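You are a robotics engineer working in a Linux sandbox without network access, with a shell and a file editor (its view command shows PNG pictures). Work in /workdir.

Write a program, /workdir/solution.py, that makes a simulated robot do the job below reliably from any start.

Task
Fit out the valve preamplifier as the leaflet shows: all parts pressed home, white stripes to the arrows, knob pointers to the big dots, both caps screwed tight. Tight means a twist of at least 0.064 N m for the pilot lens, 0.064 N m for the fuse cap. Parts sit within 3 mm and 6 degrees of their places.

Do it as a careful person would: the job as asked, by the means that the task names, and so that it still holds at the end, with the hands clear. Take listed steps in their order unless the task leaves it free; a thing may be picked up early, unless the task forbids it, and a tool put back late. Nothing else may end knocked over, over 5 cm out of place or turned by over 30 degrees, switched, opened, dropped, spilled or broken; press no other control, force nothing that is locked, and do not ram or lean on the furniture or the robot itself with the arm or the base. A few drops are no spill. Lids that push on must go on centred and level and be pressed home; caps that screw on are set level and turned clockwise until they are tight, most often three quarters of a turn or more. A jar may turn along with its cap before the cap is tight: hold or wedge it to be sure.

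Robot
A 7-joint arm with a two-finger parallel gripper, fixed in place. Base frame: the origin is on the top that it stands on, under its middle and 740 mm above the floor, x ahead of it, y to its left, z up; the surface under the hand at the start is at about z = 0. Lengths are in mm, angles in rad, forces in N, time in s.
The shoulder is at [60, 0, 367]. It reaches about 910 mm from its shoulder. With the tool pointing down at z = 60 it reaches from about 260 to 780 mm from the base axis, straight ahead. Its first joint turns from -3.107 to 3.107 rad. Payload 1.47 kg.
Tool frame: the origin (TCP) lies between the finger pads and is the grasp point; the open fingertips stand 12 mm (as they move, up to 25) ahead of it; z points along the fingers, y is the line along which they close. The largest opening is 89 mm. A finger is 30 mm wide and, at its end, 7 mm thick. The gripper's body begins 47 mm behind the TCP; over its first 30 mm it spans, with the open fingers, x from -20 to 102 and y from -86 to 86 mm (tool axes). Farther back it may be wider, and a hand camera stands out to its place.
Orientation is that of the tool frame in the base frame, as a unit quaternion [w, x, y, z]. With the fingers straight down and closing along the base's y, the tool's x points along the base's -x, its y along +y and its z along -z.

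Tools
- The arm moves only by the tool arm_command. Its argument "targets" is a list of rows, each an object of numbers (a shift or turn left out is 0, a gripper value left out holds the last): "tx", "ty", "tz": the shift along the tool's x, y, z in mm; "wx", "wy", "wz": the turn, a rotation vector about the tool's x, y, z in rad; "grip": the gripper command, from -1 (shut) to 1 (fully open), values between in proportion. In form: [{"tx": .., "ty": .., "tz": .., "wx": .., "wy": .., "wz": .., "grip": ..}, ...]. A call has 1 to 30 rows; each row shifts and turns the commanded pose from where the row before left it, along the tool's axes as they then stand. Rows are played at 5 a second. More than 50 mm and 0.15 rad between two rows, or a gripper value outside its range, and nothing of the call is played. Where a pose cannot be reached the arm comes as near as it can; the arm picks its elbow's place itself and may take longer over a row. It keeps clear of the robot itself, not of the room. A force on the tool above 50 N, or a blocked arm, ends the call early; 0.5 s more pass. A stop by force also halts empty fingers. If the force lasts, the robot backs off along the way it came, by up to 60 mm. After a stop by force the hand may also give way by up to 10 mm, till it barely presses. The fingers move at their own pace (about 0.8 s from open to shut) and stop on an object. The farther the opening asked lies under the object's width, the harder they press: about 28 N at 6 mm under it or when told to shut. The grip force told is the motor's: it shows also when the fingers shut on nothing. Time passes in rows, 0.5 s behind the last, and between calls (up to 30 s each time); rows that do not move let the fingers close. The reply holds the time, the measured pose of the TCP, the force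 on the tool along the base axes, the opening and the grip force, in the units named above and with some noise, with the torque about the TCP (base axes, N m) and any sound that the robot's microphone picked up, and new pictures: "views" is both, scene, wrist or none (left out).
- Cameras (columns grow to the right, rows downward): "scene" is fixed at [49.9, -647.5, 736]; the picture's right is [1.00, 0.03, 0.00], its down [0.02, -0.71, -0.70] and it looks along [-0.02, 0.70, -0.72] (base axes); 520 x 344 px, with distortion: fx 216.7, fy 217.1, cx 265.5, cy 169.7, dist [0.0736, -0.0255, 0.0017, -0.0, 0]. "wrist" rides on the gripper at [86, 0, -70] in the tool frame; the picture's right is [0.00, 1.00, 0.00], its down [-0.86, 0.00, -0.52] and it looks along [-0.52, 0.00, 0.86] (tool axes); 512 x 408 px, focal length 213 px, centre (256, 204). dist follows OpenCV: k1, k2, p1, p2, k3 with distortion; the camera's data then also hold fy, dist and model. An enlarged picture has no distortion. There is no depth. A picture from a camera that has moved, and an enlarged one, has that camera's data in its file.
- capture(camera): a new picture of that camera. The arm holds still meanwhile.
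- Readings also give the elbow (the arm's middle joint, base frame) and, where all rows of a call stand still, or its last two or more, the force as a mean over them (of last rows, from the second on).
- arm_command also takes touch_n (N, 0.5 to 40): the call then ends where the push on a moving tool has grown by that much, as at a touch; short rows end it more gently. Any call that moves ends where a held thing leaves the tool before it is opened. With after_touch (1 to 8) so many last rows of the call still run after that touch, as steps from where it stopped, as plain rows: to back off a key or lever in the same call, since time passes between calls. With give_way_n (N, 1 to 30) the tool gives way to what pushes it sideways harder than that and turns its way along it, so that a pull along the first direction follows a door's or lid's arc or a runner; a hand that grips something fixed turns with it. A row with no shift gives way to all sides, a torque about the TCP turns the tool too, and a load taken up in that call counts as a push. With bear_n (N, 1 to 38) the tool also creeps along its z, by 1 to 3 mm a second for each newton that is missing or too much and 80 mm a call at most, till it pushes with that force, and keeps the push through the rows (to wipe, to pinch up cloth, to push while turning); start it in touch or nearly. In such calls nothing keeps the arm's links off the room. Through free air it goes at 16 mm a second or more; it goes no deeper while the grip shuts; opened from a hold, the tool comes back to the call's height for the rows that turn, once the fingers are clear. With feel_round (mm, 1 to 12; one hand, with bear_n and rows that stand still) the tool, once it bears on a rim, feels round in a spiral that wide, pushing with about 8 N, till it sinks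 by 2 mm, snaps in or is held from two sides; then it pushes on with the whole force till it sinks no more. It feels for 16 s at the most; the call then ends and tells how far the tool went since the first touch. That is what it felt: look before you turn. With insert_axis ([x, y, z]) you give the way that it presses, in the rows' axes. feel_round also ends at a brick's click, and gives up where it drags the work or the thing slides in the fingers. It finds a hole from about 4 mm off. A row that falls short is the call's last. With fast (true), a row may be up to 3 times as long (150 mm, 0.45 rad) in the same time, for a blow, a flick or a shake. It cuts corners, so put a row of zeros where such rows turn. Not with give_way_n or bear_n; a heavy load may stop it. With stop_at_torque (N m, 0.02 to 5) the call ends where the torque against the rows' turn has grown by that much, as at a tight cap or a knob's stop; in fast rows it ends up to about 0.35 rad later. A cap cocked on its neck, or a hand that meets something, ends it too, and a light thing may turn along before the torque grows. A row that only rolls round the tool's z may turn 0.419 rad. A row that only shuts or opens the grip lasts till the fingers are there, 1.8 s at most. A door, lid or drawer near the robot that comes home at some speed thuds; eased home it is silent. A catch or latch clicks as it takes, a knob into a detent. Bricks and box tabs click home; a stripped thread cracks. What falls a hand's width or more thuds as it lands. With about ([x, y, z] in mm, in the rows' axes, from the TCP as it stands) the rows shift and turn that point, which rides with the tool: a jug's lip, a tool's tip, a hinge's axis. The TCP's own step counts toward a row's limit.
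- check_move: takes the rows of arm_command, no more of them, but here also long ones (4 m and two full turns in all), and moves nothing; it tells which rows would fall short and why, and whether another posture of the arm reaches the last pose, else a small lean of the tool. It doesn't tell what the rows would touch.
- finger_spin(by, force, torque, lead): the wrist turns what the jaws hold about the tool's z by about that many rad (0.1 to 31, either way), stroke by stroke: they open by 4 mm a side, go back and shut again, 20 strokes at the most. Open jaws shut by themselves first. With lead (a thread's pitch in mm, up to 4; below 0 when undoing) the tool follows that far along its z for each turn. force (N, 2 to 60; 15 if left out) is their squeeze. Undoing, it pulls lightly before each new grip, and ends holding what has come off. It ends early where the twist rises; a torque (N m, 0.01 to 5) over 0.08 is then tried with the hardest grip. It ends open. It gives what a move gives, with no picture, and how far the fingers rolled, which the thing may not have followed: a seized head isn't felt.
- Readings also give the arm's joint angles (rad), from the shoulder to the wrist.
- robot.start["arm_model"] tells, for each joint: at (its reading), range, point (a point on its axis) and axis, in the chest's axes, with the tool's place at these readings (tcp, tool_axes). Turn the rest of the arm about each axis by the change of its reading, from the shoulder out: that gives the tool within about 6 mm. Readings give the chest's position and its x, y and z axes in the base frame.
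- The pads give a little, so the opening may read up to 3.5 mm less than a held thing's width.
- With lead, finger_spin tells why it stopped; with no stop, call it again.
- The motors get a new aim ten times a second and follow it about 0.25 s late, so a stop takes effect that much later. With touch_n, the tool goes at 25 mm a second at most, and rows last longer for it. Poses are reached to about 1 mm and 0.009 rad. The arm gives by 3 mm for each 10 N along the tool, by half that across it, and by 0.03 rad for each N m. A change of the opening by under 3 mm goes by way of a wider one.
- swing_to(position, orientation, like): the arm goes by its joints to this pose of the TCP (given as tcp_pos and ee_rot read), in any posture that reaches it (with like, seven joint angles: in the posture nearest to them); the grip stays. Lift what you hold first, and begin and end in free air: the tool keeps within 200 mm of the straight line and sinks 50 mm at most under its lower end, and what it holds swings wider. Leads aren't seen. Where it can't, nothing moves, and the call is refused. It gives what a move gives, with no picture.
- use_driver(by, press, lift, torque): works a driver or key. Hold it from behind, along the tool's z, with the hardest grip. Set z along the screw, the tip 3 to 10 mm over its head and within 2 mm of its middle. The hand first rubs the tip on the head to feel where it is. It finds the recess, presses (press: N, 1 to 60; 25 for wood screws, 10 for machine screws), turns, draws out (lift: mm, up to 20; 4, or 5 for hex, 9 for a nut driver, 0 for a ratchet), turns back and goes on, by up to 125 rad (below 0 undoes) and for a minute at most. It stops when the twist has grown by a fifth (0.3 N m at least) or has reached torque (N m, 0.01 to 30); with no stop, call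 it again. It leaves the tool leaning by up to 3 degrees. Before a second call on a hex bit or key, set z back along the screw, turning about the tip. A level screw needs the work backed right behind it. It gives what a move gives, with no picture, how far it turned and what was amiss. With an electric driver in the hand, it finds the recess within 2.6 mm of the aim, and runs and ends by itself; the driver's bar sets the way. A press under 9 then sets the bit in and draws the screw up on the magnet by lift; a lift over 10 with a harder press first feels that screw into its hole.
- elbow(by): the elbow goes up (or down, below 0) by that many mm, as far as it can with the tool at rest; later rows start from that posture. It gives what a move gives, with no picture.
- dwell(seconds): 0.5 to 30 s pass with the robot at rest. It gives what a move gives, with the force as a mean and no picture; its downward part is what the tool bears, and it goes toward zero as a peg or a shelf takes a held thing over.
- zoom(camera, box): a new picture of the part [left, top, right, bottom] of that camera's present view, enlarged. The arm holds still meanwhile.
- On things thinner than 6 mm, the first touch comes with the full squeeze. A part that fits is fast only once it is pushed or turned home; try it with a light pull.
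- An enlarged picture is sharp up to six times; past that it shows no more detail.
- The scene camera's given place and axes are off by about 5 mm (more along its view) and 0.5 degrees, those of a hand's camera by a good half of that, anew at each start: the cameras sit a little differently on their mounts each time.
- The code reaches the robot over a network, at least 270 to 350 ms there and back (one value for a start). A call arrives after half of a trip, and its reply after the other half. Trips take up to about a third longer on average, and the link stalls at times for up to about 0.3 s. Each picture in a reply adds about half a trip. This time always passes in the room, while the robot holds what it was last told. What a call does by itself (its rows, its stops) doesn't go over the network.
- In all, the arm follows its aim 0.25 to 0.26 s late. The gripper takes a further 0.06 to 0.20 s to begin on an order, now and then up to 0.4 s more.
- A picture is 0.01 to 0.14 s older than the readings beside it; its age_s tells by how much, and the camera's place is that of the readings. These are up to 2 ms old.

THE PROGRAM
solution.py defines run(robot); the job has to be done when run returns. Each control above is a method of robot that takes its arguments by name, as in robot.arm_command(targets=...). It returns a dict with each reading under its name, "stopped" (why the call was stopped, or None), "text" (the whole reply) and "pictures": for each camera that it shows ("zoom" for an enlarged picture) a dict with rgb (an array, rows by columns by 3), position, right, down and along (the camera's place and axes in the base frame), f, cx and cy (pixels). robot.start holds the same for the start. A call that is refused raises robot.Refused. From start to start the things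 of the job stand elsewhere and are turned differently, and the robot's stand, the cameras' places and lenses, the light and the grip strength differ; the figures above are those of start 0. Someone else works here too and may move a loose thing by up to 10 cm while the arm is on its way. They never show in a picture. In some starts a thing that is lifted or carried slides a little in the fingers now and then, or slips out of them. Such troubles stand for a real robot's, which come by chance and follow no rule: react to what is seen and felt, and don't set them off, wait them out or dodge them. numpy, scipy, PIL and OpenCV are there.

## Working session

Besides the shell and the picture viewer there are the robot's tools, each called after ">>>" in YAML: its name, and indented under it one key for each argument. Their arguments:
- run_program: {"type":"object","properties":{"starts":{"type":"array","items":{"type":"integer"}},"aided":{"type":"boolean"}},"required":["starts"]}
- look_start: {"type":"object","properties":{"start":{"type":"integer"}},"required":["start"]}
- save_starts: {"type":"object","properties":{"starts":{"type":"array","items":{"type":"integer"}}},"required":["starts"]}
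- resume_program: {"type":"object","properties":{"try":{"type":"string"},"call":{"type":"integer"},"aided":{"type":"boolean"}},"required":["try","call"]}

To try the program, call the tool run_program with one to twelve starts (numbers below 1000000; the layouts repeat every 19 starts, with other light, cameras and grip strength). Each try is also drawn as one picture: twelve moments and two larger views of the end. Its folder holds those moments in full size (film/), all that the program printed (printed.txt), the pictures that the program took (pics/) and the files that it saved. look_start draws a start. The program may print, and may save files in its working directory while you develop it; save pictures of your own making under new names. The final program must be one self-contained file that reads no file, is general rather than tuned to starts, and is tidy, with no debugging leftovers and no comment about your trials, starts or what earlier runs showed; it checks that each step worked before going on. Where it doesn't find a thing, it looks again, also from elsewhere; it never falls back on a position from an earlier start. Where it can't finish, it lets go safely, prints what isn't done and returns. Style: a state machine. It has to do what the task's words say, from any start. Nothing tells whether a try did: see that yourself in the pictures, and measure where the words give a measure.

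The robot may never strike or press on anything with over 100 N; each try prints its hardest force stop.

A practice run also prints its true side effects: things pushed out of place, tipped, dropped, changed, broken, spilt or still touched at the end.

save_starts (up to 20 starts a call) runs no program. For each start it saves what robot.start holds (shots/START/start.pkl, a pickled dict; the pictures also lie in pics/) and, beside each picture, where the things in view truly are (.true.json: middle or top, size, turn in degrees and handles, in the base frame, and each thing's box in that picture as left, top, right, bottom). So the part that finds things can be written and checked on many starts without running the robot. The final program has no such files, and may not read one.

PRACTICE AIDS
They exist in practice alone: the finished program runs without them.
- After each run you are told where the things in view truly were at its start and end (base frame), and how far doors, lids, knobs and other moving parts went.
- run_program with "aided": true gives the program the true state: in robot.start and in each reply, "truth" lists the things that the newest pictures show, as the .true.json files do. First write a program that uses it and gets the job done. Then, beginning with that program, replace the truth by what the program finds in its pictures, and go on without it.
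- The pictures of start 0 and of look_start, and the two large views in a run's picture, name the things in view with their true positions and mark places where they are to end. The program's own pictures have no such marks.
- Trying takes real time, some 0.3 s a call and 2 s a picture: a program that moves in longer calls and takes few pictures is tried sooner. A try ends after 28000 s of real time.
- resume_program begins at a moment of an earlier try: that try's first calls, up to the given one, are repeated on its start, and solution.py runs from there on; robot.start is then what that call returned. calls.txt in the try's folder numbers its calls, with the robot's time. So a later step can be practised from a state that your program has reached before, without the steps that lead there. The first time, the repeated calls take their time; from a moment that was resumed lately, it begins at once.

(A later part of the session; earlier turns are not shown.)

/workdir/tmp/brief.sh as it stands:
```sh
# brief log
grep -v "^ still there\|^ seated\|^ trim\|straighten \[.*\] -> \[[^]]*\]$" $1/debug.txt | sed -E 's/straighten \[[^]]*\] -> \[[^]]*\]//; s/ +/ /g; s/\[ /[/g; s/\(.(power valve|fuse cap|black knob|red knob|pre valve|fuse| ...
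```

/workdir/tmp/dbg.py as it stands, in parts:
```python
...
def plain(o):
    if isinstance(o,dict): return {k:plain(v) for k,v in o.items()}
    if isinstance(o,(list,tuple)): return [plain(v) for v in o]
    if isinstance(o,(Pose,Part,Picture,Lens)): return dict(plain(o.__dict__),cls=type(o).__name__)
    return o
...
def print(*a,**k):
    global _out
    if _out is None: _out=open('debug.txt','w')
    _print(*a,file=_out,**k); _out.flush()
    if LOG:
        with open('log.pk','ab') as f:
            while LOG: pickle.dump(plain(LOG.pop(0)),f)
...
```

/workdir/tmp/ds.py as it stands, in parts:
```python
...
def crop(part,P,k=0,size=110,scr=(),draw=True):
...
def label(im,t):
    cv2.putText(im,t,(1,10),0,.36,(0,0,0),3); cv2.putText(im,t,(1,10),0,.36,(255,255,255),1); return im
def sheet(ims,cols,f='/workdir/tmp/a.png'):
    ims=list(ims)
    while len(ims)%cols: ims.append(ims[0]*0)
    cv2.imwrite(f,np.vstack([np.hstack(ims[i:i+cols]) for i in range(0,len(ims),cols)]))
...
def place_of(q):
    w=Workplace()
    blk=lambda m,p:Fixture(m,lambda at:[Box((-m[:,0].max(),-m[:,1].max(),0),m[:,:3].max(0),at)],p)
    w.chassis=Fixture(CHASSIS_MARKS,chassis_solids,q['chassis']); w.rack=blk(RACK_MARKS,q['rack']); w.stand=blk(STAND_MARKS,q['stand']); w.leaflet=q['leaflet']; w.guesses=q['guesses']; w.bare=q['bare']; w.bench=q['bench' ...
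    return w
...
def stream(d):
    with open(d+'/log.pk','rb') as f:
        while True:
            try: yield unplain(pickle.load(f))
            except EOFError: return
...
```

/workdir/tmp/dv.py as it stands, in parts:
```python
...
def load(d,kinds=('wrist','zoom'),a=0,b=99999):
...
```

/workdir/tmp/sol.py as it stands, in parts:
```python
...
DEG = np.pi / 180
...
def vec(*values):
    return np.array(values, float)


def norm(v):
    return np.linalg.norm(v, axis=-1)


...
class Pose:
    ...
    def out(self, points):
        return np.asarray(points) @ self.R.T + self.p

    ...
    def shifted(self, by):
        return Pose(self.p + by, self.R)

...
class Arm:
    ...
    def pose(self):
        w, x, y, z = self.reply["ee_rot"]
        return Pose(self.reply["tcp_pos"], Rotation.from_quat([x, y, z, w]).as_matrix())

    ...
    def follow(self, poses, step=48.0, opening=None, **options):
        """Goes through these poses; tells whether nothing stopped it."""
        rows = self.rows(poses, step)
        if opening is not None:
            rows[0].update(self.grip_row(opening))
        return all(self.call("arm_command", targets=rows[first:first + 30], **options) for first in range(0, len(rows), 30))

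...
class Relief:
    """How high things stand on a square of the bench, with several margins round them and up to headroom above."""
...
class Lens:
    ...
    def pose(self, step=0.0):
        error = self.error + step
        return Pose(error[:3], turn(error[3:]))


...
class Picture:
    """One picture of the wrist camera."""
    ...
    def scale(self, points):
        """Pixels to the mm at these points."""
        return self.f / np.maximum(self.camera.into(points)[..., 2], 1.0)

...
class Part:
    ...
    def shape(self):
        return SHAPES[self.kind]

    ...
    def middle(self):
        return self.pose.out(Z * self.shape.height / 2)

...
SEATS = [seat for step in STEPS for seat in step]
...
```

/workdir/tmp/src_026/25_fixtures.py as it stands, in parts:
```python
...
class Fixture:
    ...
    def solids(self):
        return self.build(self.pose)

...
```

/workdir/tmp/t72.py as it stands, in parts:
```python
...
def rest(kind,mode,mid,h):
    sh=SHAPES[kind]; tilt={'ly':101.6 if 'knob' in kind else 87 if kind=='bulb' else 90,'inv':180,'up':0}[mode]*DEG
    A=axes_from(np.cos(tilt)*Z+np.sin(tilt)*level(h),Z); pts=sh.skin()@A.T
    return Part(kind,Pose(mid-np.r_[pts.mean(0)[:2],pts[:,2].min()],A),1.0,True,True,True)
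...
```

```bash
cd /workdir; b() { echo "##### $1"; sh tmp/brief.sh runs/027_start$1 ${3:-120} | sed -n "/$2/,\$p" | grep -v "^==\|take miss\|^carry: dropped\|^DROP" | sed -E 's/ None \[[^]]*\]//; s/\] \[[^]]*\] 6[0-9.]+/]/' ; }; b 104 "== fuse t 569" | head -40; b 106 "DROP bulb" | head -50
```

```text
##### 104
 identify fuse [188. -109. 54.] 0.24: [fuse:0.21/0.34, fuse:0.18/0.24, fuse:0.18/0.14, fuse:0.17/0.22, fuse:0.16/0.21]
 identify fuse [198. -20. 16.] 0.24: [shield:0.40/0.58, fuse:0.14/0.10, fuse:0.12/0.19, fuse:0.10/0.10, fuse:0.10/0.14]
 study shield [210.5 -39.1 43.3] [-0. -0. 1.] mark 1.00 views 2 TRUE[0.5 0.1 -0.3] tilt 0/0
 identify fuse [200. -15. 16.] 0.24: [shield:0.39/0.55, fuse:0.17/0.10, fuse:0.16/0.00, fuse:0.15/0.00, fuse:0.15/0.01]
 study shield [210.4 -39. 43.4] [-0. -0. 1.] mark 1.00 views 2 TRUE[0.6 -0. -0.4] tilt 0/0
 identify fuse [223. -57. 16.] 0.22: [shield:0.49/0.59, fuse:0.16/0.18, fuse:0.13/0.44, fuse:0.12/0.29, shield:0.23/0.22
 study shield [210.2 -38.7 43.3] [-0. -0. 1.] mark 1.00 views 2 TRUE[0.8 -0.3 -0.3] tilt 0/0
 identify fuse [191. -30. 16.] 0.17: [shield:0.49/0.50, fuse:0.16/0.19, fuse:0.16/0.17, fuse:0.14/0.21, fuse:0.14/0.18]
 study shield [210.4 -38.8 43.4] [-0. -0. 1.] mark 1.00 views 2 TRUE[0.6 -0.2 -0.4] tilt 0/0
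 seek fuse [335. -209. -0.] 700 [([849, -117, 0], 0.3), ([837, -117, 1], 0.29), ([844, -119, -1], 0.29), ([877, -162, -1
 identify fuse [849. -117. 0.] 0.30: [fuse:0.18/0.37, fuse:0.18/0.30, fuse:0.18/0.30, fuse:0.17/0.28, shield:0.21/0.28]
 identify fuse [877. -162. -1.] 0.29: [fuse:0.23/0.33, fuse:0.21/0.34, fuse:0.19/0.24, fuse:0.18/0.29, shield:0.15/0.09]
 identify fuse [886. -120. 1.] 0.28: [fuse:0.21/0.34, fuse:0.20/0.28, fuse:0.19/0.31, fuse:0.18/0.41, shield:0.17/0.17]
 identify fuse [871. 164. 16.] 0.23: [fuse:0.15/0.12, shield:0.15/0.19]
 identify fuse [865. -159. 16.] 0.22: [fuse:0.21/0.23]
 identify fuse [859. -159. 16.] 0.22: [fuse:0.17/0.21, shield:0.25/0.21]
 identify fuse [849. -159. 16.] 0.21: [fuse:0.20/0.27, shield:0.17/0.20]
 identify fuse [802. -163. 16.] 0.19: [fuse:0.18/0.21, shield:0.29/0.19]
 seek fuse [335. -209. -0.] 700 [([862, -120, 1], 0.3), ([834, -161, 2], 0.28), ([840, -117, 1], 0.28), ([811, -118, 3],
 identify fuse [862. -120. 1.] 0.30: [fuse:0.22/0.24, fuse:0.22/0.23, fuse:0.22/0.24, fuse:0.21/0.27, shield:0.29/0.21]
 identify fuse [834. -161. 2.] 0.28: [fuse:0.21/0.20, fuse:0.20/0.22, fuse:0.20/0.27, fuse:0.20/0.23, shield:0.18/0.12]
 identify fuse [811. -118. 3.] 0.28: [fuse:0.20/0.22, fuse:0.18/0.16, fuse:0.17/0.27, fuse:0.17/0.25, shield:0.25/0.17]
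 identify fuse [886. -159. 16.] 0.26: [fuse:0.22/0.36, shield:0.16/0.16]
 identify fuse [887. -123. 16.] 0.26: [fuse:0.22/0.29, shield:0.21/0.29]
 identify fuse [844. -119. 16.] 0.23: [fuse:0.21/0.23, shield:0.18/0.15]
 identify fuse [880. -123. 16.] 0.22: [fuse:0.21/0.37, shield:0.22/0.31]
 seek fuse [335. -209. -0.] 700 [([831, -161, 2], 0.29), ([705, -405, 7], 0.28), ([880, -157, 2], 0.28), ([896, -162, 6]
 identify fuse [831. -161. 2.] 0.29: [fuse:0.20/0.25, fuse:0.20/0.24, fuse:0.19/0.39, fuse:0.18/0.26, shield:0.24/0.20]
 identify fuse [880. -157. 2.] 0.28: [fuse:0.22/0.24, fuse:0.21/0.32, fuse:0.21/0.31, fuse:0.21/0.26, shield:0.15/0.17]
 identify fuse [896. -162. 6.] 0.27: [fuse:0.21/0.40, fuse:0.20/0.31, fuse:0.20/0.35, fuse:0.20/0.38, shield:0.19/0.13]
 identify fuse [707. -407. 4.] 0.25: [pre valve:0.48/0.50, fuse:0.23/0.33, rectifier:0.27/0.39, fuse:0.14/0.05, fuse:0.1
 study pre valve [693.2 -392.6 38.5] [-0. 0. 1.] mark 0.00 views 5 TRUE[-0.2 -0.4 0.5] tilt 0/0 yaw -28.0
Not done: fuse, pilot lens, fuse cap
##### 106
 recover [187. 372. 243.] TRUE[20.8 19. -151.7
 seek bulb [187. 372. 20.] 200 [([222, 406, 60], 0.19), ([168, 281, 57], 0.11), ([320, 453, 58], 0.1), ([303, 218, 114],
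 identify bulb [222. 406. 60.] 0.19: [bulb:0.21/0.65, bulb:0.21/0.64, bulb:0.19/0.73, fuse:0.15/0.36, bulb:0.15/0.38]
 study bulb [222.8 405.7 60.1] [-0.99 0.11 0.09] mark 1.00 views 2 TRUE[-26.8 -23.7 5.9] tilt 0/85
 no plan; take cost inf
 no push among 0
 identify bulb [223. 406. 60.] 0.19: [bulb:0.19/0.74, bulb:0.19/0.58, bulb:0.17/0.56, bulb:0.17/0.51, fuse:0.13/0.39]
 study bulb [222.7 405.9 59.5] [-0.99 0.12 0.07] mark 1.00 views 2 TRUE[-26.7 -23.9 6.5] tilt 0/86
 no plan; take cost inf
 no push among 0
 identify bulb [223. 406. 59.] 0.19: [bulb:0.22/0.70, bulb:0.22/0.57, bulb:0.18/0.50, bulb:0.17/0.51, fuse:0.13/0.29]
 study bulb [222.4 405.9 60.1] [-0.99 0.12 0.12] mark 1.00 views 2 TRUE[-26.4 -23.9 5.9] tilt 0/83
 plan 6.2 [546. -136. 7.] slant 75 gap 3.5 w 11.0
 in hand: 0.55/0.55 [0. 0. 0.] share 0.90 moved [-0. -0. 0.] 0.0 mark 0.0 0.00 TRUE[-223. 235.4 -15.5] tilt 0/90
 identify fuse [162. 47. 16.] 0.25: [fuse:0.22/0.76, fuse:0.19/0.76]
 study fuse [162.2 46.5 16. ] [-0. -0. 1.] mark 1.00 views 2 TRUE[-0.2 -0.5 0. ] tilt 0/0
 plan 1.6 seat slant 30 gap 7.0 w 6
 recover [227. 78. 245.] TRUE[-20.5 -120.8 -2
 seek fuse [227. 78. 20.] 200 [([182, 52, 14], 0.25), ([204, -63, 4], 0.24), ([149, -27, 14], 0.24), ([180, 39, 14], 0.2
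 identify fuse [182. 52. 14.] 0.25: [fuse:0.26/0.22, fuse:0.23/0.39, fuse:0.21/0.30, fuse:0.19/0.40, fuse:0.13/0.23]
 identify fuse [204. -63. 4.] 0.24: [fuse:0.29/0.57, fuse:0.29/0.50, fuse:0.26/0.38, fuse:0.25/0.37, fuse:0.10/0.18]
 identify fuse [149. -27. 14.] 0.24: [fuse:0.22/0.29, fuse:0.17/0.34, fuse:0.17/0.35, fuse:0.12/0.43, shield:0.15/0.22]
 identify bulb [535. -145. 7.] 0.22: [bulb:0.32/0.75, bulb:0.32/0.76, bulb:0.32/0.71, bulb:0.31/0.70, fuse:0.15/0.17]
 study bulb [536.7 -144.4 6. ] [-0.75 -0.66 0.1 ] mark 1.00 views 2 TRUE[-222.7 233.4 4. ] tilt 0/84
 plan 2.7 [535. -158. 0.] slant 30 gap 7.0 w 11.0
 in hand: 0.66/0.66 [0. 0. 0.] share 0.90 moved [-0.1 0. -0.1] 0.0 mark 0.0 0.00 TRUE[-219.7 246. -22.6] tilt 0/0
 identify bulb [535. -158. 14.] 0.32: [bulb:0.28/0.51, bulb:0.27/0.51, fuse:0.15/0.35, fuse:0.11/0.16, fuse:0.10/0.34]
 study bulb [535.1 -157.8 14. ] [-0. 0. 1.] mark 1.00 views 2 TRUE[-221.1 246.8 -4. ] tilt 0/0
 plan 0.5 seat slant 0 gap 7.0 w 11.0
 fixture 0.91 [0.3 -0.4 0. ] in hand: 0.72/0.72 [-1. 0. 0.] share 0.43 moved [-0.2 0. -0.1] 0.1 mark 0.0 0.00 TRUE[-1.6 
 identify fuse [174. 8. 14.] 0.22: [fuse:0.21/0.36, fuse:0.21/0.30, fuse:0.21/0.33, fuse:0.14/0.29, shield:0.21/0.24]
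 identify fuse [145. 144. 16.] 0.19: [fuse:0.17/0.34, fuse:0.17/0.26, fuse:0.17/0.18, fuse:0.16/0.34, fuse:0.16/0.24]
 identify fuse [284. 138. 127.] 0.17: [fuse:0.14/0.29, fuse:0.09/0.06, fuse:0.09/0.12]
 identify fuse [211. -20. 16.] 0.15: [fuse cap:0.53/0.72, fuse cap:0.46/0.65, black knob:0.34/0.31, black knob:0.34/0.30
 study fuse cap [225.2 -20.3 12.1] [0. 0. 1.] mark 1.00 views 2 
 identify fuse [240. -21. 16.] 0.14: [fuse cap:0.65/0.57, fuse cap:0.60/0.72, black knob:0.47/0.28, black knob:0.45/0.35
 study fuse cap [225.2 -20. 12. ] [-0. -0. -1.] mark 1.00 views 2 
 identify fuse [151. 230. 16.] 0.13: [fuse:0.16/0.10, fuse:0.11/0.15, fuse:0.10/0.15]
 identify fuse [51. 64. 120.] 0.13: [fuse:0.17/0.33]
 identify fuse [152. 257. 16.] 0.12: [fuse:0.16/0.07, fuse:0.10/0.29]
 seek fuse [259. 298. -0.] 700 [([-114, 830, 6], 0.29), ([-114, 837, 4], 0.28), ([-114, 776, 4], 0.27), ([-114, 807, 6],
 identify fuse [-114. 830. 6.] 0.29: [fuse:0.21/0.30, fuse:0.20/0.21, fuse:0.16/0.22, fuse:0.16/0.20]
 identify fuse [-114. 776. 4.] 0.27: [fuse:0.19/0.12, fuse:0.17/0.21, fuse:0.17/0.26, fuse:0.16/0.11]
 identify fuse [370. 390. 16.] 0.23: [fuse:0.25/0.18, fuse:0.10/0.19, fuse:0.09/0.25]
 identify fuse [369. 377. 16.] 0.21: [fuse:0.23/0.30, fuse:0.13/0.29, fuse:0.11/0.18, power valve:0.11/0.20, fuse:0.09/0
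 identify fuse [146. 151. 16.] 0.21: [fuse:0.25/0.33, fuse:0.17/0.30, fuse:0.16/0.44, fuse:0.13/0.25, power valve:0.13/0
 identify fuse [-115. 865. 16.] 0.20: [fuse:0.18/0.26]
 identify fuse [371. 429. 16.] 0.20: [fuse:0.22/0.26, fuse:0.15/0.35, fuse:0.13/0.26]
 identify fuse [353. 671. 16.] 0.20: [fuse:0.23/0.38, fuse:0.14/0.25, fuse:0.09/0.36, fuse:0.08/0.14]
```

```bash
cd /workdir; for s in 107 95 96 103 113 101 110; do echo "#### $s"; sh tmp/brief.sh runs/027_start$s 400 | grep -v "^==\|take miss\|^carry: dropped\|identify\|in hand\|recover\|calibr\|survey\|early\|found again" | sed -E 's/ mark [0-9.]+ views [0-9]//; s/TRUE.*//; s/gap.*//; s/^ seek ([a-z ]+) \[[^]]*\] ([0-9]+).*/seek\2/' | tr '\n' '|' | sed -E 's/ ?\| ?/|/g' | cut -c1-2100; echo; done
```

```text
#### 107
 study red knob [389.9 -99.9 10.3] [-0. 0. 1.]|plan 0.2 seat slant 0|DROP red knob [431. -93. 229.]|seek200|study red knob [426.9 -39.8 10.2] [-0. -0. 1.]|plan 0.2 seat slant 0|study bulb [422.8 166.7 14. ] [0. -0. 1.]|plan 0.6 seat slant 0|DROP bulb [344. 276. 243.]|seek200|study bulb [400.4 279.1 5.1] [0.17 0.95 0.28]|plan 5.9 [12. 510. 7.] slant 75|study bulb [1.7 502.9 6.2] [-0.8 -0.58 0.13]|plan 2.6 [-0. 502. 0.] slant 30|study bulb [-0.9 501.1 14. ] [0. 0. 1.]|plan 0.5 seat slant 0|study fuse [173.3 -61.4 16. ] [0. -0. 1.]|plan 1.1 seat slant 30|DROP fuse [196. -72. 245.]|seek200|seek700|seek700|Not done: fuse, pilot lens, fuse cap|

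#### 95
 study red knob [326.6 -30.5 10.3] [-0. 0. 1.]|plan 0.3 seat slant 15|DROP red knob [423. -22. 181.]|seek200|study red knob [335.6 -218.2 10.3] [0. 0. 1.]|plan 0.3 seat slant 0|study bulb [439.7 -25.5 14. ] [0. 0. 1.]|plan 0.6 seat slant 0|DROP bulb [538. 82. 243.]|seek200|study fuse [184.3 -1.7 16. ] [0. 0. 1.]|plan 1.0 seat slant 30|DROP fuse [251. 75. 304.]|seek200|study fuse cap [360.3 -80. 12. ] [0. -0. -1.]|study fuse cap [360.6 -79.3 12.1] [-0. 0. 1.]|study fuse cap [360.2 -79.5 12.1] [0. 0. 1.]|study fuse cap [360.3 -79.6 12.1] [-0. 0. 1.]|seek700|study fuse [266.4 185.1 71. ] [-0. -0. -1.]|no plan; take cost inf|no push among 0|seek130|study fuse [187.5 111.9 3.3] [-0.95 -0.32 -0.06]|no plan; take cost inf|no push among 0|seek130|study fuse [188. 112.2 3.9] [-0.95 -0.3 -0.03]|no plan; take cost inf|no push among 0|study fuse [187.7 112.2 3. ] [-0.95 -0.32 -0.05]|no plan; take cost inf|no push among 0|study fuse [187.9 112.1 3.7] [-0.95 -0.3 -0.03]|no plan; take cost inf|no push among 0|seek700|study bulb [451.6 117.6 59.3] [-0.8 -0.57 0.2 ]|no plan; take cost inf|no push among 0|study bulb [452.2 116.6 58.4] [-0.84 -0.47 0.27]|no plan; take cost inf|no push among 0|study bulb [451.7 117.1 59.8] [-0.8 -0.59 0.07]|no plan; take cost inf|no push among 0|study fuse [187. 111.9 1.5] [-0.95 -0.31 -0.02]|no plan; take cost inf|no push among 0|study fuse [187.9 112.2 3.9] [-0.95 -0.3 -0.03]|no plan; take cost inf|no push among 0|study fuse [187.7 111.8 2.7] [-0.94 -0.33 -0.06]|no plan; take cost inf|no push among 0|study fuse [188.1 112.3 4. ] [-0.95 -0.31 -0.03]|no plan; take cost inf|no push among 0|study bulb [451.5 117.1 59.6] [-0.8 -0.59 0.1 ]|no plan; take cost inf|no push among 0|seek130|study fuse [187.5 111.9 3.3] [-0.95 -0.31 -0.02]|no plan; take cost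 inf|no push among 0|study fuse [188. 112.1 3.7] [-0.94 -0.32 -0.05]|no plan; take cost inf|no push among 0|study fuse [187.3 111.8 1.8] [-0.95 -0.32 -0.04]|no plan; take cost inf|no push among 0|study fuse [187.9 112.1 3.9] [-0.95 -0.32 -0.03]|no plan; take cost inf|no push among 0|study fuse [187.3 111.7 

#### 96
 study black knob [307.1 87.9 10.3] [-0. 0. 1.]|plan 0.4 seat slant 15|DROP black knob [240. 364. 234.]|seek200|study black knob [279.8 -67.2 10.3] [-0. 0. 1.]|plan 0.4 seat slant 15|the gain knob does not sit right|study black knob [208.7 470.7 66.5] [-0. -0. 1.]|plan 0.1 seat slant 0|study bulb [424.5 240.8 14. ] [-0. 0. 1.]|plan 0.6 seat slant 0|DROP bulb [338. 438. 242.]|seek200|study fuse [173.7 514.1 1.4] [-0.01 -0.99 -0.1 ]|study fuse [172.5 340.5 4.9] [-0.02 0.99 -0.15]|seek130|seek130|study fuse [151.3 127.7 16. ] [0. -0. 1.]|plan 2.9 seat slant 15|DROP fuse [184. 247. 300.]|seek200|seek700|study bulb [261.9 435.8 59.9] [0.18 -0.98 0.07]|no plan; take cost inf|no push among 0|study bulb [261.9 436. 59.6] [0.19 -0.98 0.09]|no plan; take cost inf|no push among 0|study bulb [261.8 436.2 59.7] [0.23 -0.97 0. ]|no plan; take cost inf|no push among 0|study bulb [261.9 435.7 60. ] [0.19 -0.98 0.1 ]|no plan; take cost inf|no push among 0|seek130|study fuse [181.6 133.2 3.6] [0.3 0.95 0.03]|no plan; take cost inf|no push among 0|study fuse [182.1 132.6 5.2] [0.42 0.84 0.35]|no plan; take cost inf|neighbour shield|study shield [231.3 117. 43.3] [-0. 0. 1.]|plan 1.3 [540. -114. 0.] slant 15|DROP shield [344. 100. 188.]|seek200|study bulb [261.9 435.8 59.9] [0.19 -0.98 0.08]|no plan; take cost inf|no push among 0|study bulb [262. 435.9 60.1] [0.2 -0.98 0.1 ]|no plan; take cost inf|no push among 0|study bulb [261.7 435.8 59.6] [0.19 -0.98 0.08]|no plan; take cost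 inf|no push among 0|study bulb [261.9 435.6 60. ] [0.19 -0.98 0.09]|no plan; take cost inf|no push among 0|study fuse [181.7 133.7 4.2] [-0.31 -0.95 -0.01]|no plan; take cost inf|no push among 0|study fuse [181.7 132.8 3.1] [0.31 0.95 0.1 ]|no plan; take cost inf|no push among 0|study fuse [182.1 133. 3.2] [0.28 0.96 0.1 ]|no plan; take cost inf|no push among 0|study fuse [181.8 132.4 2. ] [0.33 0.94 0.03]|no plan; take cost inf|no push among 0|study bulb [261.4 436. 60.4] [0.26 -0.96 -0.01]|no plan; take cost inf|no push among 0|study bulb [262.2 435.8 59.9] [0.21 -0.97 0.1 ]|no plan; take cost inf|no push a

#### 103
 study red knob [722. -93.5 10.2] [0. 0. 1.]|plan 0.3 seat slant 0|DROP red knob [560. -61. 228.]|seek200|study red knob [741.7 -194. 10.1] [-0. 0. 1.]|plan 0.5 seat slant 15|study bulb [755.8 -117.9 14. ] [-0. 0. 1.]|plan 0.9 seat slant 15|DROP bulb [667. -122. 191.]|seek200|study bulb [604.8 -40.2 5.3] [0.03 -1. 0.09]|no plan; take cost inf|no push among 0|study fuse [606.2 -40.3 2.8] [0.01 -0.98 -0.18]|seek130|study bulb [605.2 -40.3 5.6] [0.01 -1. 0.07]|seek130|study fuse [494.6 -395.1 16. ] [-0. 0. 1.]|plan 0.1 seat slant 0|DROP fuse [326. -199. 240.]|seek200|study fuse [433.7 -293.4 111.3] [0.7 0.72 -0.06]|no plan; take cost inf|no push among 0|study bulb [604.9 -39.8 5.5] [0.02 -0.99 0.12]|no plan; take cost inf|no push among 0|study bulb [605. -40.6 4.7] [-0.01 -1. -0.03]|no plan; take cost inf|no push among 0|study bulb [605. -40.5 5.6] [0.01 -1. 0.07]|no plan; take cost inf|no push among 0|study bulb [604.9 -40.3 4.1] [-0.01 -1. -0.09]|no plan; take cost inf|no push among 0|study fuse [432.4 -294.1 110.3] [0.7 0.72 -0.02]|no plan; take cost inf|no push among 0|study fuse [432.3 -294. 110.2] [-0.7 -0.71 -0. ]|no plan; take cost inf|no push among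 0|seek130|study bulb [604.9 -40.3 6.4] [0.01 -0.99 0.12]|no plan; take cost inf|no push among 0|study bulb [604.6 -39.3 4.2] [0.01 -1. 0.02]|no plan; take cost inf|no push among 0|study bulb [605. -40.3 6.4] [0.01 -1. 0.1 ]|no plan; take cost inf|no push among 0|study bulb [605.7 -40.4 4.8] [0.06 -1. -0.06]|no plan; take cost inf|no push among 0|study bulb [605.2 -40.2 5.7] [0.01 -1. 0.07]|no plan; take cost inf|no push among 0|study bulb [605.3 -39.5 4.7] [0.05 -1. 0.07]|no plan; take cost inf|no push among 0|study bulb [605. -40.5 5.8] [0.01 -1. 0.1 ]|no plan; take cost inf|no push among 0|study fuse [606.6 -41.4 4.5] [0.08 -1. -0.03]|seek130|study bulb [605.1 -40. 4.3] [0.02 -1. -0.07]|seek130|study power valve [213.3 -37.6 19.3] [-0.15 0.99 0. ]|study fuse [687.5 -1. 5.5] [0.7 -0.71 0.05]|no plan; take cost inf|no push among 0|study fuse [607. -41.5 3.8] [0.06 -1. -0.03]|seek130|study fuse [657. -140.3 16. ] [

#### 113
 study red knob [530.8 -42. 10.2] [-0. 0. 1.]|plan 0.1 seat slant 0|DROP red knob [444. 46. 178.]|seek200|study red knob [282.6 -148.6 10.3] [-0. 0. 1.]|plan 0.3 seat slant 15|study bulb [116. -172.1 14. ] [0. 0. 1.]|plan 0.9 seat slant 15|DROP bulb [148. -215. 304.]|seek200|study bulb [20.1 -148.8 6.3] [0.93 -0.34 0.11]|no plan; take cost inf|no push among 0|study bulb [20.3 -148.7 5.4] [0.92 -0.34 0.17]|no plan; take cost inf|no push among 0|study bulb [20.2 -148.7 5.9] [0.91 -0.37 0.2 ]|no plan; take cost inf|no push among 0|study fuse [255.4 57.6 16. ] [0. 0. 1.]|plan 0.9 seat slant 15|DROP fuse [432. 73. 246.]|seek200|study bulb [20. -148.7 5.5] [0.92 -0.34 0.19]|no plan; take cost inf|no push among 0|study bulb [20.2 -148.7 6. ] [0.92 -0.37 0.16]|no plan; take cost inf|no push among 0|study bulb [20.3 -148.4 5.1] [0.93 -0.34 0.16]|no plan; take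 cost inf|no push among 0|study bulb [20.4 -148.8 6.4] [0.92 -0.36 0.14]|no plan; take cost inf|no push among 0|study fuse cap [506.6 -113.1 12. ] [0. -0. 1.]|study fuse cap [506.6 -112.1 12.1] [0. -0. 1.]|study fuse cap [506.3 -112.2 12. ] [0. 0. 1.]|study bulb [19.7 -148.8 6.3] [0.93 -0.35 0.13]|no plan; take cost inf|no push among 0|study bulb [20.3 -148.7 5.8] [0.91 -0.36 0.21]|no plan; take cost inf|no push among 0|study bulb [19.8 -148.9 6.6] [0.91 -0.36 0.21]|no plan; take cost inf|no push among 0|study bulb [20.1 -148.8 6.1] [0.91 -0.35 0.23]|no plan; take cost inf|no push among 0|study fuse [565.6 134.3 110.7] [-0.72 0.69 -0.03]|no plan; take cost inf|no push among 0|seek130|study bulb [20. -148.3 5.7] [0.93 -0.34 0.12]|no plan; take cost inf|no push among 0|study bulb [20.2 -148.7 6.3] [0.91 -0.37 0.2 ]|no plan; take cost inf|no push among 0|study bulb [19.4 -148.7 7.3] [0.93 -0.34 0.15]|no plan; take cost inf|no push among 0|study bulb [20.4 -148.7 5.9] [0.9 -0.38 0.21]|no plan; take cost inf|no push among 0|study bulb [20.2 -148.5 5. ] [0.92 -0.34 0.17]|no plan; take cost inf|no push among 0|study bulb [20.3 -148.3 5.4] [0.94 -0.33 0.08]|no plan; take cost inf|no push among 0|study bulb [20.3 -148.6 5.5] [0

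#### 101
 push -2.5 [185. 172. 65.] [1. 20. 0.] [0.29 0.07 0.96]|pushed [-3.7 10.1 0.5] [2.8 -23.4 6. ] None|pushed [-3.7 15.9 -0.1] [-4. -29.8 10.1] None|pushed [-3.2 16.3 -0.5] [0. -0.1 0.3] stopped in row 2: the force on the tool passed its limit at 50 N (the readings are from after the stop); the commanded pose is now the measured one|lack 10.4 (15.977078023345516, 0.00975133635750528)|push 0.2 [388. 215. 49.] [-13. 1. -0.] [-0. -0. 1.]|pushed [-6.1 0.3 -0.2] [10.6 1.3 -3.8] None|pushed [-9.4 -1. 0.4] [17.8 -2.3 -6.6] None|pushed [-11.5 -1.4 0.6] [20.5 -7.6 -3.2] None|pushed [-11.5 -1.4 0.6] [20.5 -7.6 -3.2] None|lack 8.2 (16.15429086654453, 0.025592761814453475)|push 0.4 [28. 405. 48.] [13. -1. 0.] [-0.01 0.3 0.96]|pushed [6.6 -1. 0.1] [-9.3 0.3 2.3] None|pushed [6.5 -0.9 -0.1] [-16.6 -0.3 -0.6] None|pushed [10.4 0.7 0.5] [-23.8 3.9 -5. ] None|pushed [14.6 1.4 1.2] [-20.4 6.4 -1.9] None|pushed [14.6 1.4 1.2] [-20.4 6.4 -1.9] None|lack 5.7 (16.128599837382048, 0.04444546015433998)|push 1.0 [398. 275. 48.] [-13. 1. -0.] [0.29 -0.02 0.96]|pushed [-6.5 1. 1.1] [10.8 1.4 -4.3] None|pushed [-6.6 0.9 1.1] [19.3 0.7 -5.5] None|pushed [-12. -0.5 2.2] [19.5 -1.8 -4.9] None|pushed [-12. -0.5 2.2] [19.5 -1.8 -4.9] None|lack 4.4 (15.777127099516655, 0.05430362086530538)|no push among 0|study red knob [398.8 -54.9 10.2] [0. 0. 1.]|plan 0.2 seat slant 0|DROP red knob [424. 40. 229.]|seek200|study red knob [415.8 219.6 10.3] [-0. -0. 1.]|plan 0.3 seat slant 0|pressed [0.7 0.7 -0.4] [0.4 -1.3 2.7]|push 1.1 [393. 273. 48.] [-13. 1. -0.] [0.3 -0.02 0.96]|pushed [-6.5 1. 1.2] [9.9 -1.7 -3.8] None|pushed [-6.6 1.1 1.3] [18.8 -1. -9.1] None|pushed [-10.9 0.1 2.3] [19.7 -1.5 -5. ] None|pushed [-10.9 -0. 2.3] [23. -6.6 1. ] None|pushed [-10.9 -0. 2.3] [23. -6.6 1. ] None|lack 3.5 (16.972816958164792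, 0.05934853140888033)|push 1.2 [388. 272. 48.] [-13. 2. -0.] [0.3 -0.02 0.96]|pushed [-6.7 0.4 1.6] [9.6 -0.6 -3.3] None|pushed [-7. 0.2 1.9] [19.5 1.2 -7.1] None|pushed [-9.8 0.2 2.3] [21. -3.2 -2. ] None|pushed [-11.4 0.6 2.2] [24.5 -5.9 1.8] None|pushed [-11.4 0.6 2.2] [24.5 -5.9 1.8] None|lac

#### 110
 study black knob [402.6 -417.3 10.2] [0. -0. 1.]|plan 0.1 seat slant 0|DROP black knob [450. -364. 180.]|seek200|study black knob [-13.9 -453.9 10.2] [0. 0. 1.]|plan 0.4 seat slant 15|study bulb [195.7 -203.2 14. ] [-0. 0. 1.]|plan 1.2 seat slant 15|DROP bulb [516. -181. 192.]|seek200|study bulb [542.4 -240.8 58.6] [0.56 -0.79 0.23]|plan 4.2 seat slant 45|pressed [-0.4 0.3 -0.5] [0.2 -0.3 0.6]|study fuse [249. -114.1 16. ] [-0. -0. 1.]|plan 0.5 seat slant 15|DROP fuse [304. -213. 193.]|seek200|study fuse cap [131.9 -293. 12. ] [0. -0. 1.]|study fuse cap [131.4 -293. 12. ] [0. -0. 1.]|study red knob [187.1 -363.9 10.2] [0. 0. 1.]|study fuse cap [131.4 -292.8 12.1] [0. -0. 1.]|study pre valve [370.9 -69.9 38.5] [-0. -0. 1.]|study red knob [186.4 -364.8 10.1] [-0. -0. 1.]|seek700|study fuse [752.9 -303.8 2.9] [-0.06 -0.99 -0.09]|no plan; take cost inf|no push among 0|study fuse [752.2 -310. 0.2] [-0.05 -0.99 0.09]|no plan; take cost inf|no push among 0|seek130|seek700|Not done: fuse, pilot lens, fuse cap|
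```

```bash
cd /workdir; for d in runs/019_* runs/02[0-4]_*; do [ -f $d/texts.txt ] || continue; n=$(grep -c "left the tool" $d/texts.txt); s=$(grep -c "SLID" $d/debug.txt); p=$(grep -c "take miss\|width" $d/debug.txt); echo "$d picks $p drops $n slid $s"; done; for d in runs/02[0-4]_*; do [ -f $d/texts.txt ] && grep -B3 "left the tool" $d/texts.txt | cut -d' ' -f1-6,10 | tr '\n' ';' | sed 's/arm_command//g; s/;--;/\n/g' | sed "s|^|${d#runs/} |"; [ -f $d/texts.txt ] && grep -q "left the tool" $d/texts.txt && echo; done
```

```text
runs/021_start57 picks 4 drops 0 slid 0
runs/021_start58 picks 16 drops 0 slid 0
runs/021_start59 picks 32 drops 0 slid 1
runs/021_start60 picks 20 drops 0 slid 1
runs/021_start61 picks 22 drops 0 slid 0
runs/021_start62 picks 26 drops 0 slid 0
runs/021_start63 picks 29 drops 0 slid 0
runs/021_start64 picks 24 drops 0 slid 0
runs/021_start65 picks 23 drops 0 slid 8
runs/021_start67 picks 24 drops 0 slid 0
runs/024_start66 picks 31 drops 1 slid 1
runs/024_start68 picks 12 drops 0 slid 0
runs/024_start69 picks 31 drops 1 slid 0
runs/024_start70 picks 22 drops 0 slid 0
runs/024_start71 picks 22 drops 0 slid 0
runs/024_start72 picks 22 drops 2 slid 1
runs/024_start73 picks 27 drops 0 slid 0
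runs/024_start74 picks 30 drops 0 slid 3
runs/024_start78 picks 25 drops 1 slid 0
runs/024_start82 picks 3 drops 0 slid 0
024_start66 529  1011.5 [591.6, -11.3, 66.6] 35.0;530 zoom None None None None times;;531  1013.6 [592.2, -10.9, 96.2] 35.0;532  1017.7 [530.3, -136.0, 293.4] 0.0;
024_start69 741  1323.9 [34.7, 501.8, 28.6] 22.0;742 zoom None None None None times;;743  1326.1 [36.0, 501.3, 59.1] 22.0;744  1329.3 [90.9, 463.9, 202.2] 0.1;
024_start72 451  991.6 [443.8, -54.1, 37.5] 36.4;452 zoom None None None None times;;453  993.7 [446.8, -58.0, 66.2] 36.4;454  996.4 [456.6, -87.5, 285.0] 0.0
024_start72 713  1525.6 [-16.8, -385.6, 76.8] 39.3;714 zoom None None None None times;;715  1527.8 [-16.8, -384.9, 107.2] 39.3;716  1531.0 [198.8, -410.9, 274.4] 0.1;
024_start78 687  1256.3 [397.9, 277.9, 30.0] 21.8;688 zoom None None None None times;;689  1258.5 [397.9, 278.6, 60.4] 11.6;690  1259.7 [398.6, 279.4, 61.2] 0.1;
```

```bash
cd /workdir; export OMP_NUM_THREADS=1 OPENBLAS_NUM_THREADS=1; cat > tmp/t74.py <<'E'
from t26 import *
cases=[]
for s in (106,95,96,103,113,98,110):
    seen=[]
    for e in stream(f'runs/027_start{s}'):
        if e[0]=='noplan' and not any(norm(e[2].middle-m)<10 for m in seen):
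            seen.append(e[2].middle); cases.append((s,e[1],e[2]))
pickle.dump(plain(cases),open('tmp/noplan27.pk','wb'))
ims=[]
for s,q,part in cases:
    w=place_of(q); w.fitted=[SEATS[k] for k in q['fitted']]
    r=Relief(w.solids([part]),part.middle,110,1.0,(0,)); h=r.layers[0].reshape(r.count,-1); im=cv2.applyColorMap(np.clip(h*1.8,0,255).astype(np.uint8),cv2.COLORMAP_JET)
    u=(part.pose.out([[0,0,0],[0,0,part.shape.height]])[:,:2]-r.corner).astype(int); cv2.line(im,tuple(map(int,u[0])),tuple(map(int,u[1])),(255,255,255),int(2*part.shape.radius)-2)
    ims.append(label(np.ascontiguousarray(im[::-1]),f'{s} {part.kind} {part.middle.round()}'))
sheet(ims,5)
E
python3 tmp/t74.py; sed -n 1,45p src/25_fixtures.py; sed -n '/^def chassis_solids/,/^class /p' src/25_fixtures.py | head -40
```

```text
# ------------------------------------------------------------------ fixtures

def circle(x, y, z, radius, spacing=3.0):
    """Marks along a level circle. A mark is a point and the tangent there."""
    angles = np.linspace(0, 2 * np.pi, max(int(2 * np.pi * radius / spacing), 10), endpoint=False)
    return np.c_[vec(x, y, z) + radius * level(angles), level(angles + np.pi / 2)]


def polyline(corners, spacing=5.0):
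    corners = np.array(corners, float)
    sides = [(np.linspace(a, b, int(norm(b - a) / spacing) + 2)[1:-1], unit(b - a)) for a, b in zip(corners, corners[1:])]
    return np.concatenate([np.c_[points, way + 0 * points] for points, way in sides])


def rectangle(half_x, half_y, z, spacing=5.0):
    return polyline([(sx * half_x, sy * half_y, z) for sx, sy in ((1, 1), (-1, 1), (-1, -1), (1, -1), (1, 1))], spacing)


def marks_of(marks):
    return lambda eye: (marks[:, :3], marks[:, 3:])


DECK, SOCKET_TOP = 55.0, 69.5
SOCKETS = [(-128, 69), (-60, 69), (8, 69), (-128, 5), (-64, 5), (0, 5), (64, 5), (128, 5)]
SHAFTS = [(-81, -67), (-27, -67), (27, -67), (81, -67)]
LAMP, FUSE_HOLDER = (-135, -67), (135, -67)
CHASSIS_MARKS = np.concatenate(
    [circle(x, y, z, radius) for x, y in SOCKETS for z, radius in ((SOCKET_TOP, 17.4), (SOCKET_TOP, 4.2), (DECK, 24.45))]
    + [circle(x, y, DECK, 13.4) for x, y in SHAFTS])

RACK_TOP = 20.0
RACK_HOLES = [(60.0 * i, 68.3 * j) for i in (-1, 0, 1) for j in (-1, 0, 1)]
RACK_MARKS = np.concatenate([circle(x, y, RACK_TOP, 11.2) for x, y in RACK_HOLES] + [rectangle(87, 98, RACK_TOP)])
STAND_TOP = 12.0
STAND_HOLES = [(26, 0, 0), (-26, 0, 0)]
STAND_MARKS = rectangle(50, 18, STAND_TOP, 3.0)

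LEAFLET_SLOPE = 60.5 * DEG
LEAFLET_MARKS = polyline([(-211, 113, 202), (-211, 0, 2), (211, 0, 2), (211, 113, 202)], 8.0)
BASE_PLATE = Box((-137, -133, 0), (140, 218, 104))
ROBOT_SOLIDS = [BASE_PLATE, Cylinder(75, 0, 480), Cylinder(52, 0, 900, Pose((-95, 160, 0)))]


def chassis_solids(pose):
    def post(place, radius, top):
        return Cylinder(radius, DECK, top, pose @ Pose((*place, 0)))

    return ([Box((-165, -100, 0), (165, 100, DECK), pose), Box((62, 36, DECK), (162, 98, 111), pose),
             post(LAMP, 9, 69), post(FUSE_HOLDER, 8, 75)]
            + [post(place, 17.4, SOCKET_TOP) for place in SOCKETS] + [post(place, 3, 70) for place in SHAFTS])


def leaflet_solids(pose):
    """The leaflet, its stand and the wall behind them."""
    cuts, sloping = (-3, 12, 30, 55, 85, 120, 160, 205, 255, 310), pose @ Pose(R=turn(X * LEAFLET_SLOPE))
    return ([Box((-219, low, -8), (219, high, 3), sloping) for low, high in zip(cuts, cuts[1:])]
            + [Box((-213, 60, 0), (213, 200, 100), pose), Box((-213, 115, 0), (213, 200, 200), pose),
               Box((-2000, 195, 0), (2000, 400, 1500), pose)])


class Chart:
```

View /workdir/tmp/a.png

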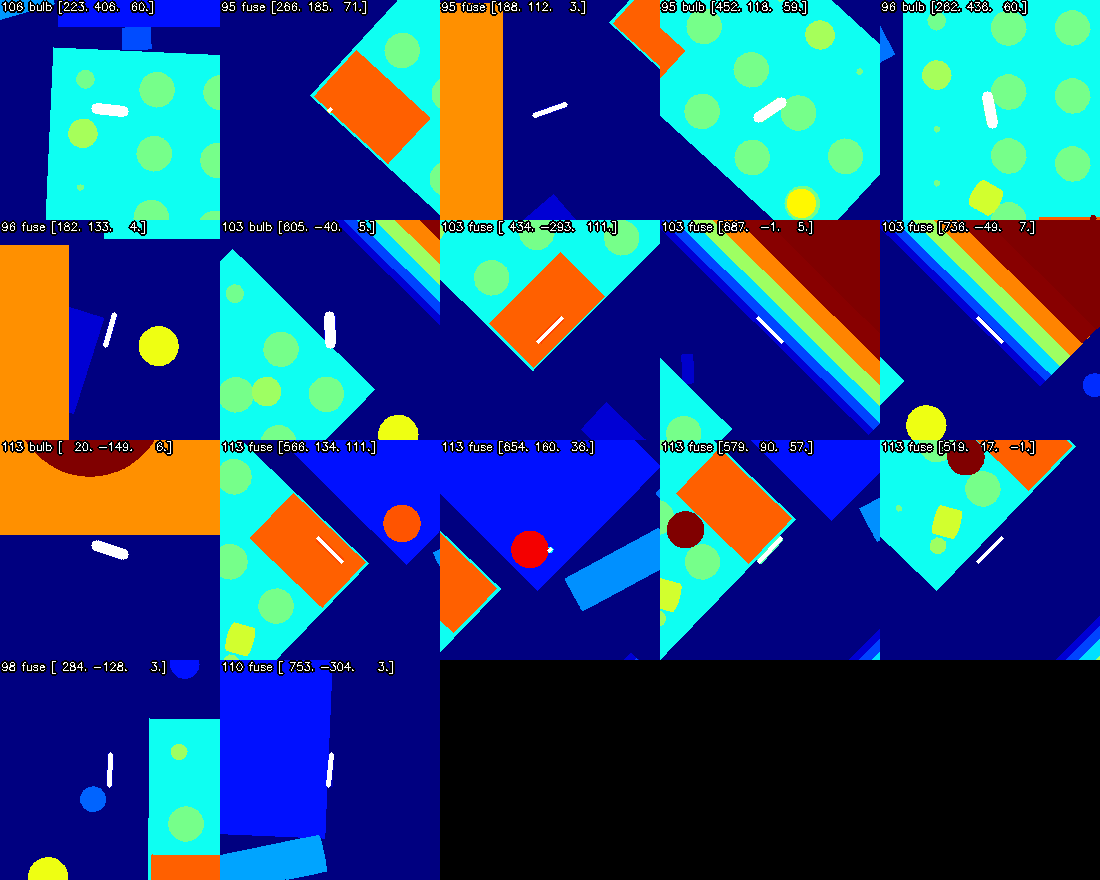

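```bash
cd /workdir; export OMP_NUM_THREADS=1 OPENBLAS_NUM_THREADS=1; cat tmp/dv.py | head -20; cat > tmp/t75.py <<'E'
from t72 import *
# true lying fuses: start, middle, yaw
CASES={104:((92,-166,0),-15),106:((204,-63,0),None),95:((187,112,0),108),96:((182,133,0),-18),113:((421,42,54),-105),98:((284,-128,0),0),110:((308,-235,54),-121)}
def after_drop(s,kind):
    d=f'runs/027_start{s}'; T=open(d+'/texts.txt').read().split('\n')
    at=[l for l in open(d+'/debug.txt') if l.startswith('DROP '+kind+' [')][0]; p=np.array(re.findall(r'-?\d+',at),float)
    for l in T:
        m=re.match(r'(\d+) arm_command \S+ \[(\S+), (\S+), (\S+)\] \[.*?\] (\S+)',l)
        if m and norm(np.array(m.groups()[1:4],float)-p)<1.2 and float(m[5])>55: n=int(m[1]); break
    Z_=[int(l.split()[0]) for l in T if ' zoom ' in l and int(l.split()[0])>n]
    return d,p,Z_
if __name__=='__main__':
  ims=[]
  for s,(m,yaw) in CASES.items():
    d,p,Zs=after_drop(s,'fuse'); L=next(e for e in stream(d) if e[0]=='world')[2]
    P=[Picture(q,L,88.8) for q in load(d,('zoom',),Zs[0],Zs[5])]; print(s,Zs[:6],len(P),[round(q.scale(vec(*m)),2) for q in P])
    part=rest('fuse','ly',vec(*m)*vec(1,1,0),((yaw or 0)+90)*DEG); part.pose=part.pose.shifted(Z*m[2])
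    ims+=[label(crop(part,[q],size=150,draw=False),str(s)) for q in P[:3]]
  sheet(ims,6)
E
python3 tmp/t75.py
```

```text
import cv2,glob,json,numpy as np,os
def load(d,kinds=('wrist','zoom'),a=0,b=99999):
    out=[]
    for f in sorted(glob.glob(d+'/pics/*.json'),key=lambda f:int(os.path.basename(f).split('_')[0])):
        n=os.path.basename(f)[:-5]
        if 'true' in n: continue
        i,k=n.split('_')
        if k in kinds and a<=int(i)<=b:
            p=json.load(open(f)); p['rgb']=cv2.imread(f[:-5]+'.png')[:,:,::-1].copy(); p['name']=n; out.append(p)
    return out
def proj(p,P):
    A=np.array([p['right'],p['down'],p['along']]); v=(P-np.array(p['position']))@A.T
    z=np.maximum(v[...,2],1e-3)
    return np.stack([p['f']*v[...,0]/z+p['cx']-.5,p['f']*v[...,1]/z+p['cy']-.5],-1)
def ray(p,uv):
    A=np.array([p['right'],p['down'],p['along']]); uv=np.array(uv,float)
    return np.stack([(uv[...,0]+.5-p['cx'])/p['f'],(uv[...,1]+.5-p['cy'])/p['f'],np.ones(uv.shape[:-1])],-1)@A
def hit(p,uv,z):
    d=ray(p,uv); c=np.array(p['position']); return c+d*((z-c[2])/d[...,2])[...,None]
def truth(s):
104 [226, 229, 232, 235, 238, 241] 4 [6.48, 2.86, 3.04, 4.5]
106 [250, 253, 256, 259, 262, 265] 3 [3.42, 2.84, 2.19]
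95 [222, 225, 228, 231, 234, 237] 4 [1.45, 2.75, 4.39, 3.16]
96 [299, 302, 305, 308, 311, 314] 5 [1.02, 0.86, 1.48, 2.33, 3.71]
113 [245, 248, 251, 254, 257, 260] 3 [2.35, 5.67, 5.84]
98 [304, 307, 310, 313, 316, 319] 3 [8.47, 4.85, 2.51]
110 [247, 250, 253, 256, 259, 262] 4 [10.15, 5.0, 4.01, 17.62]
```

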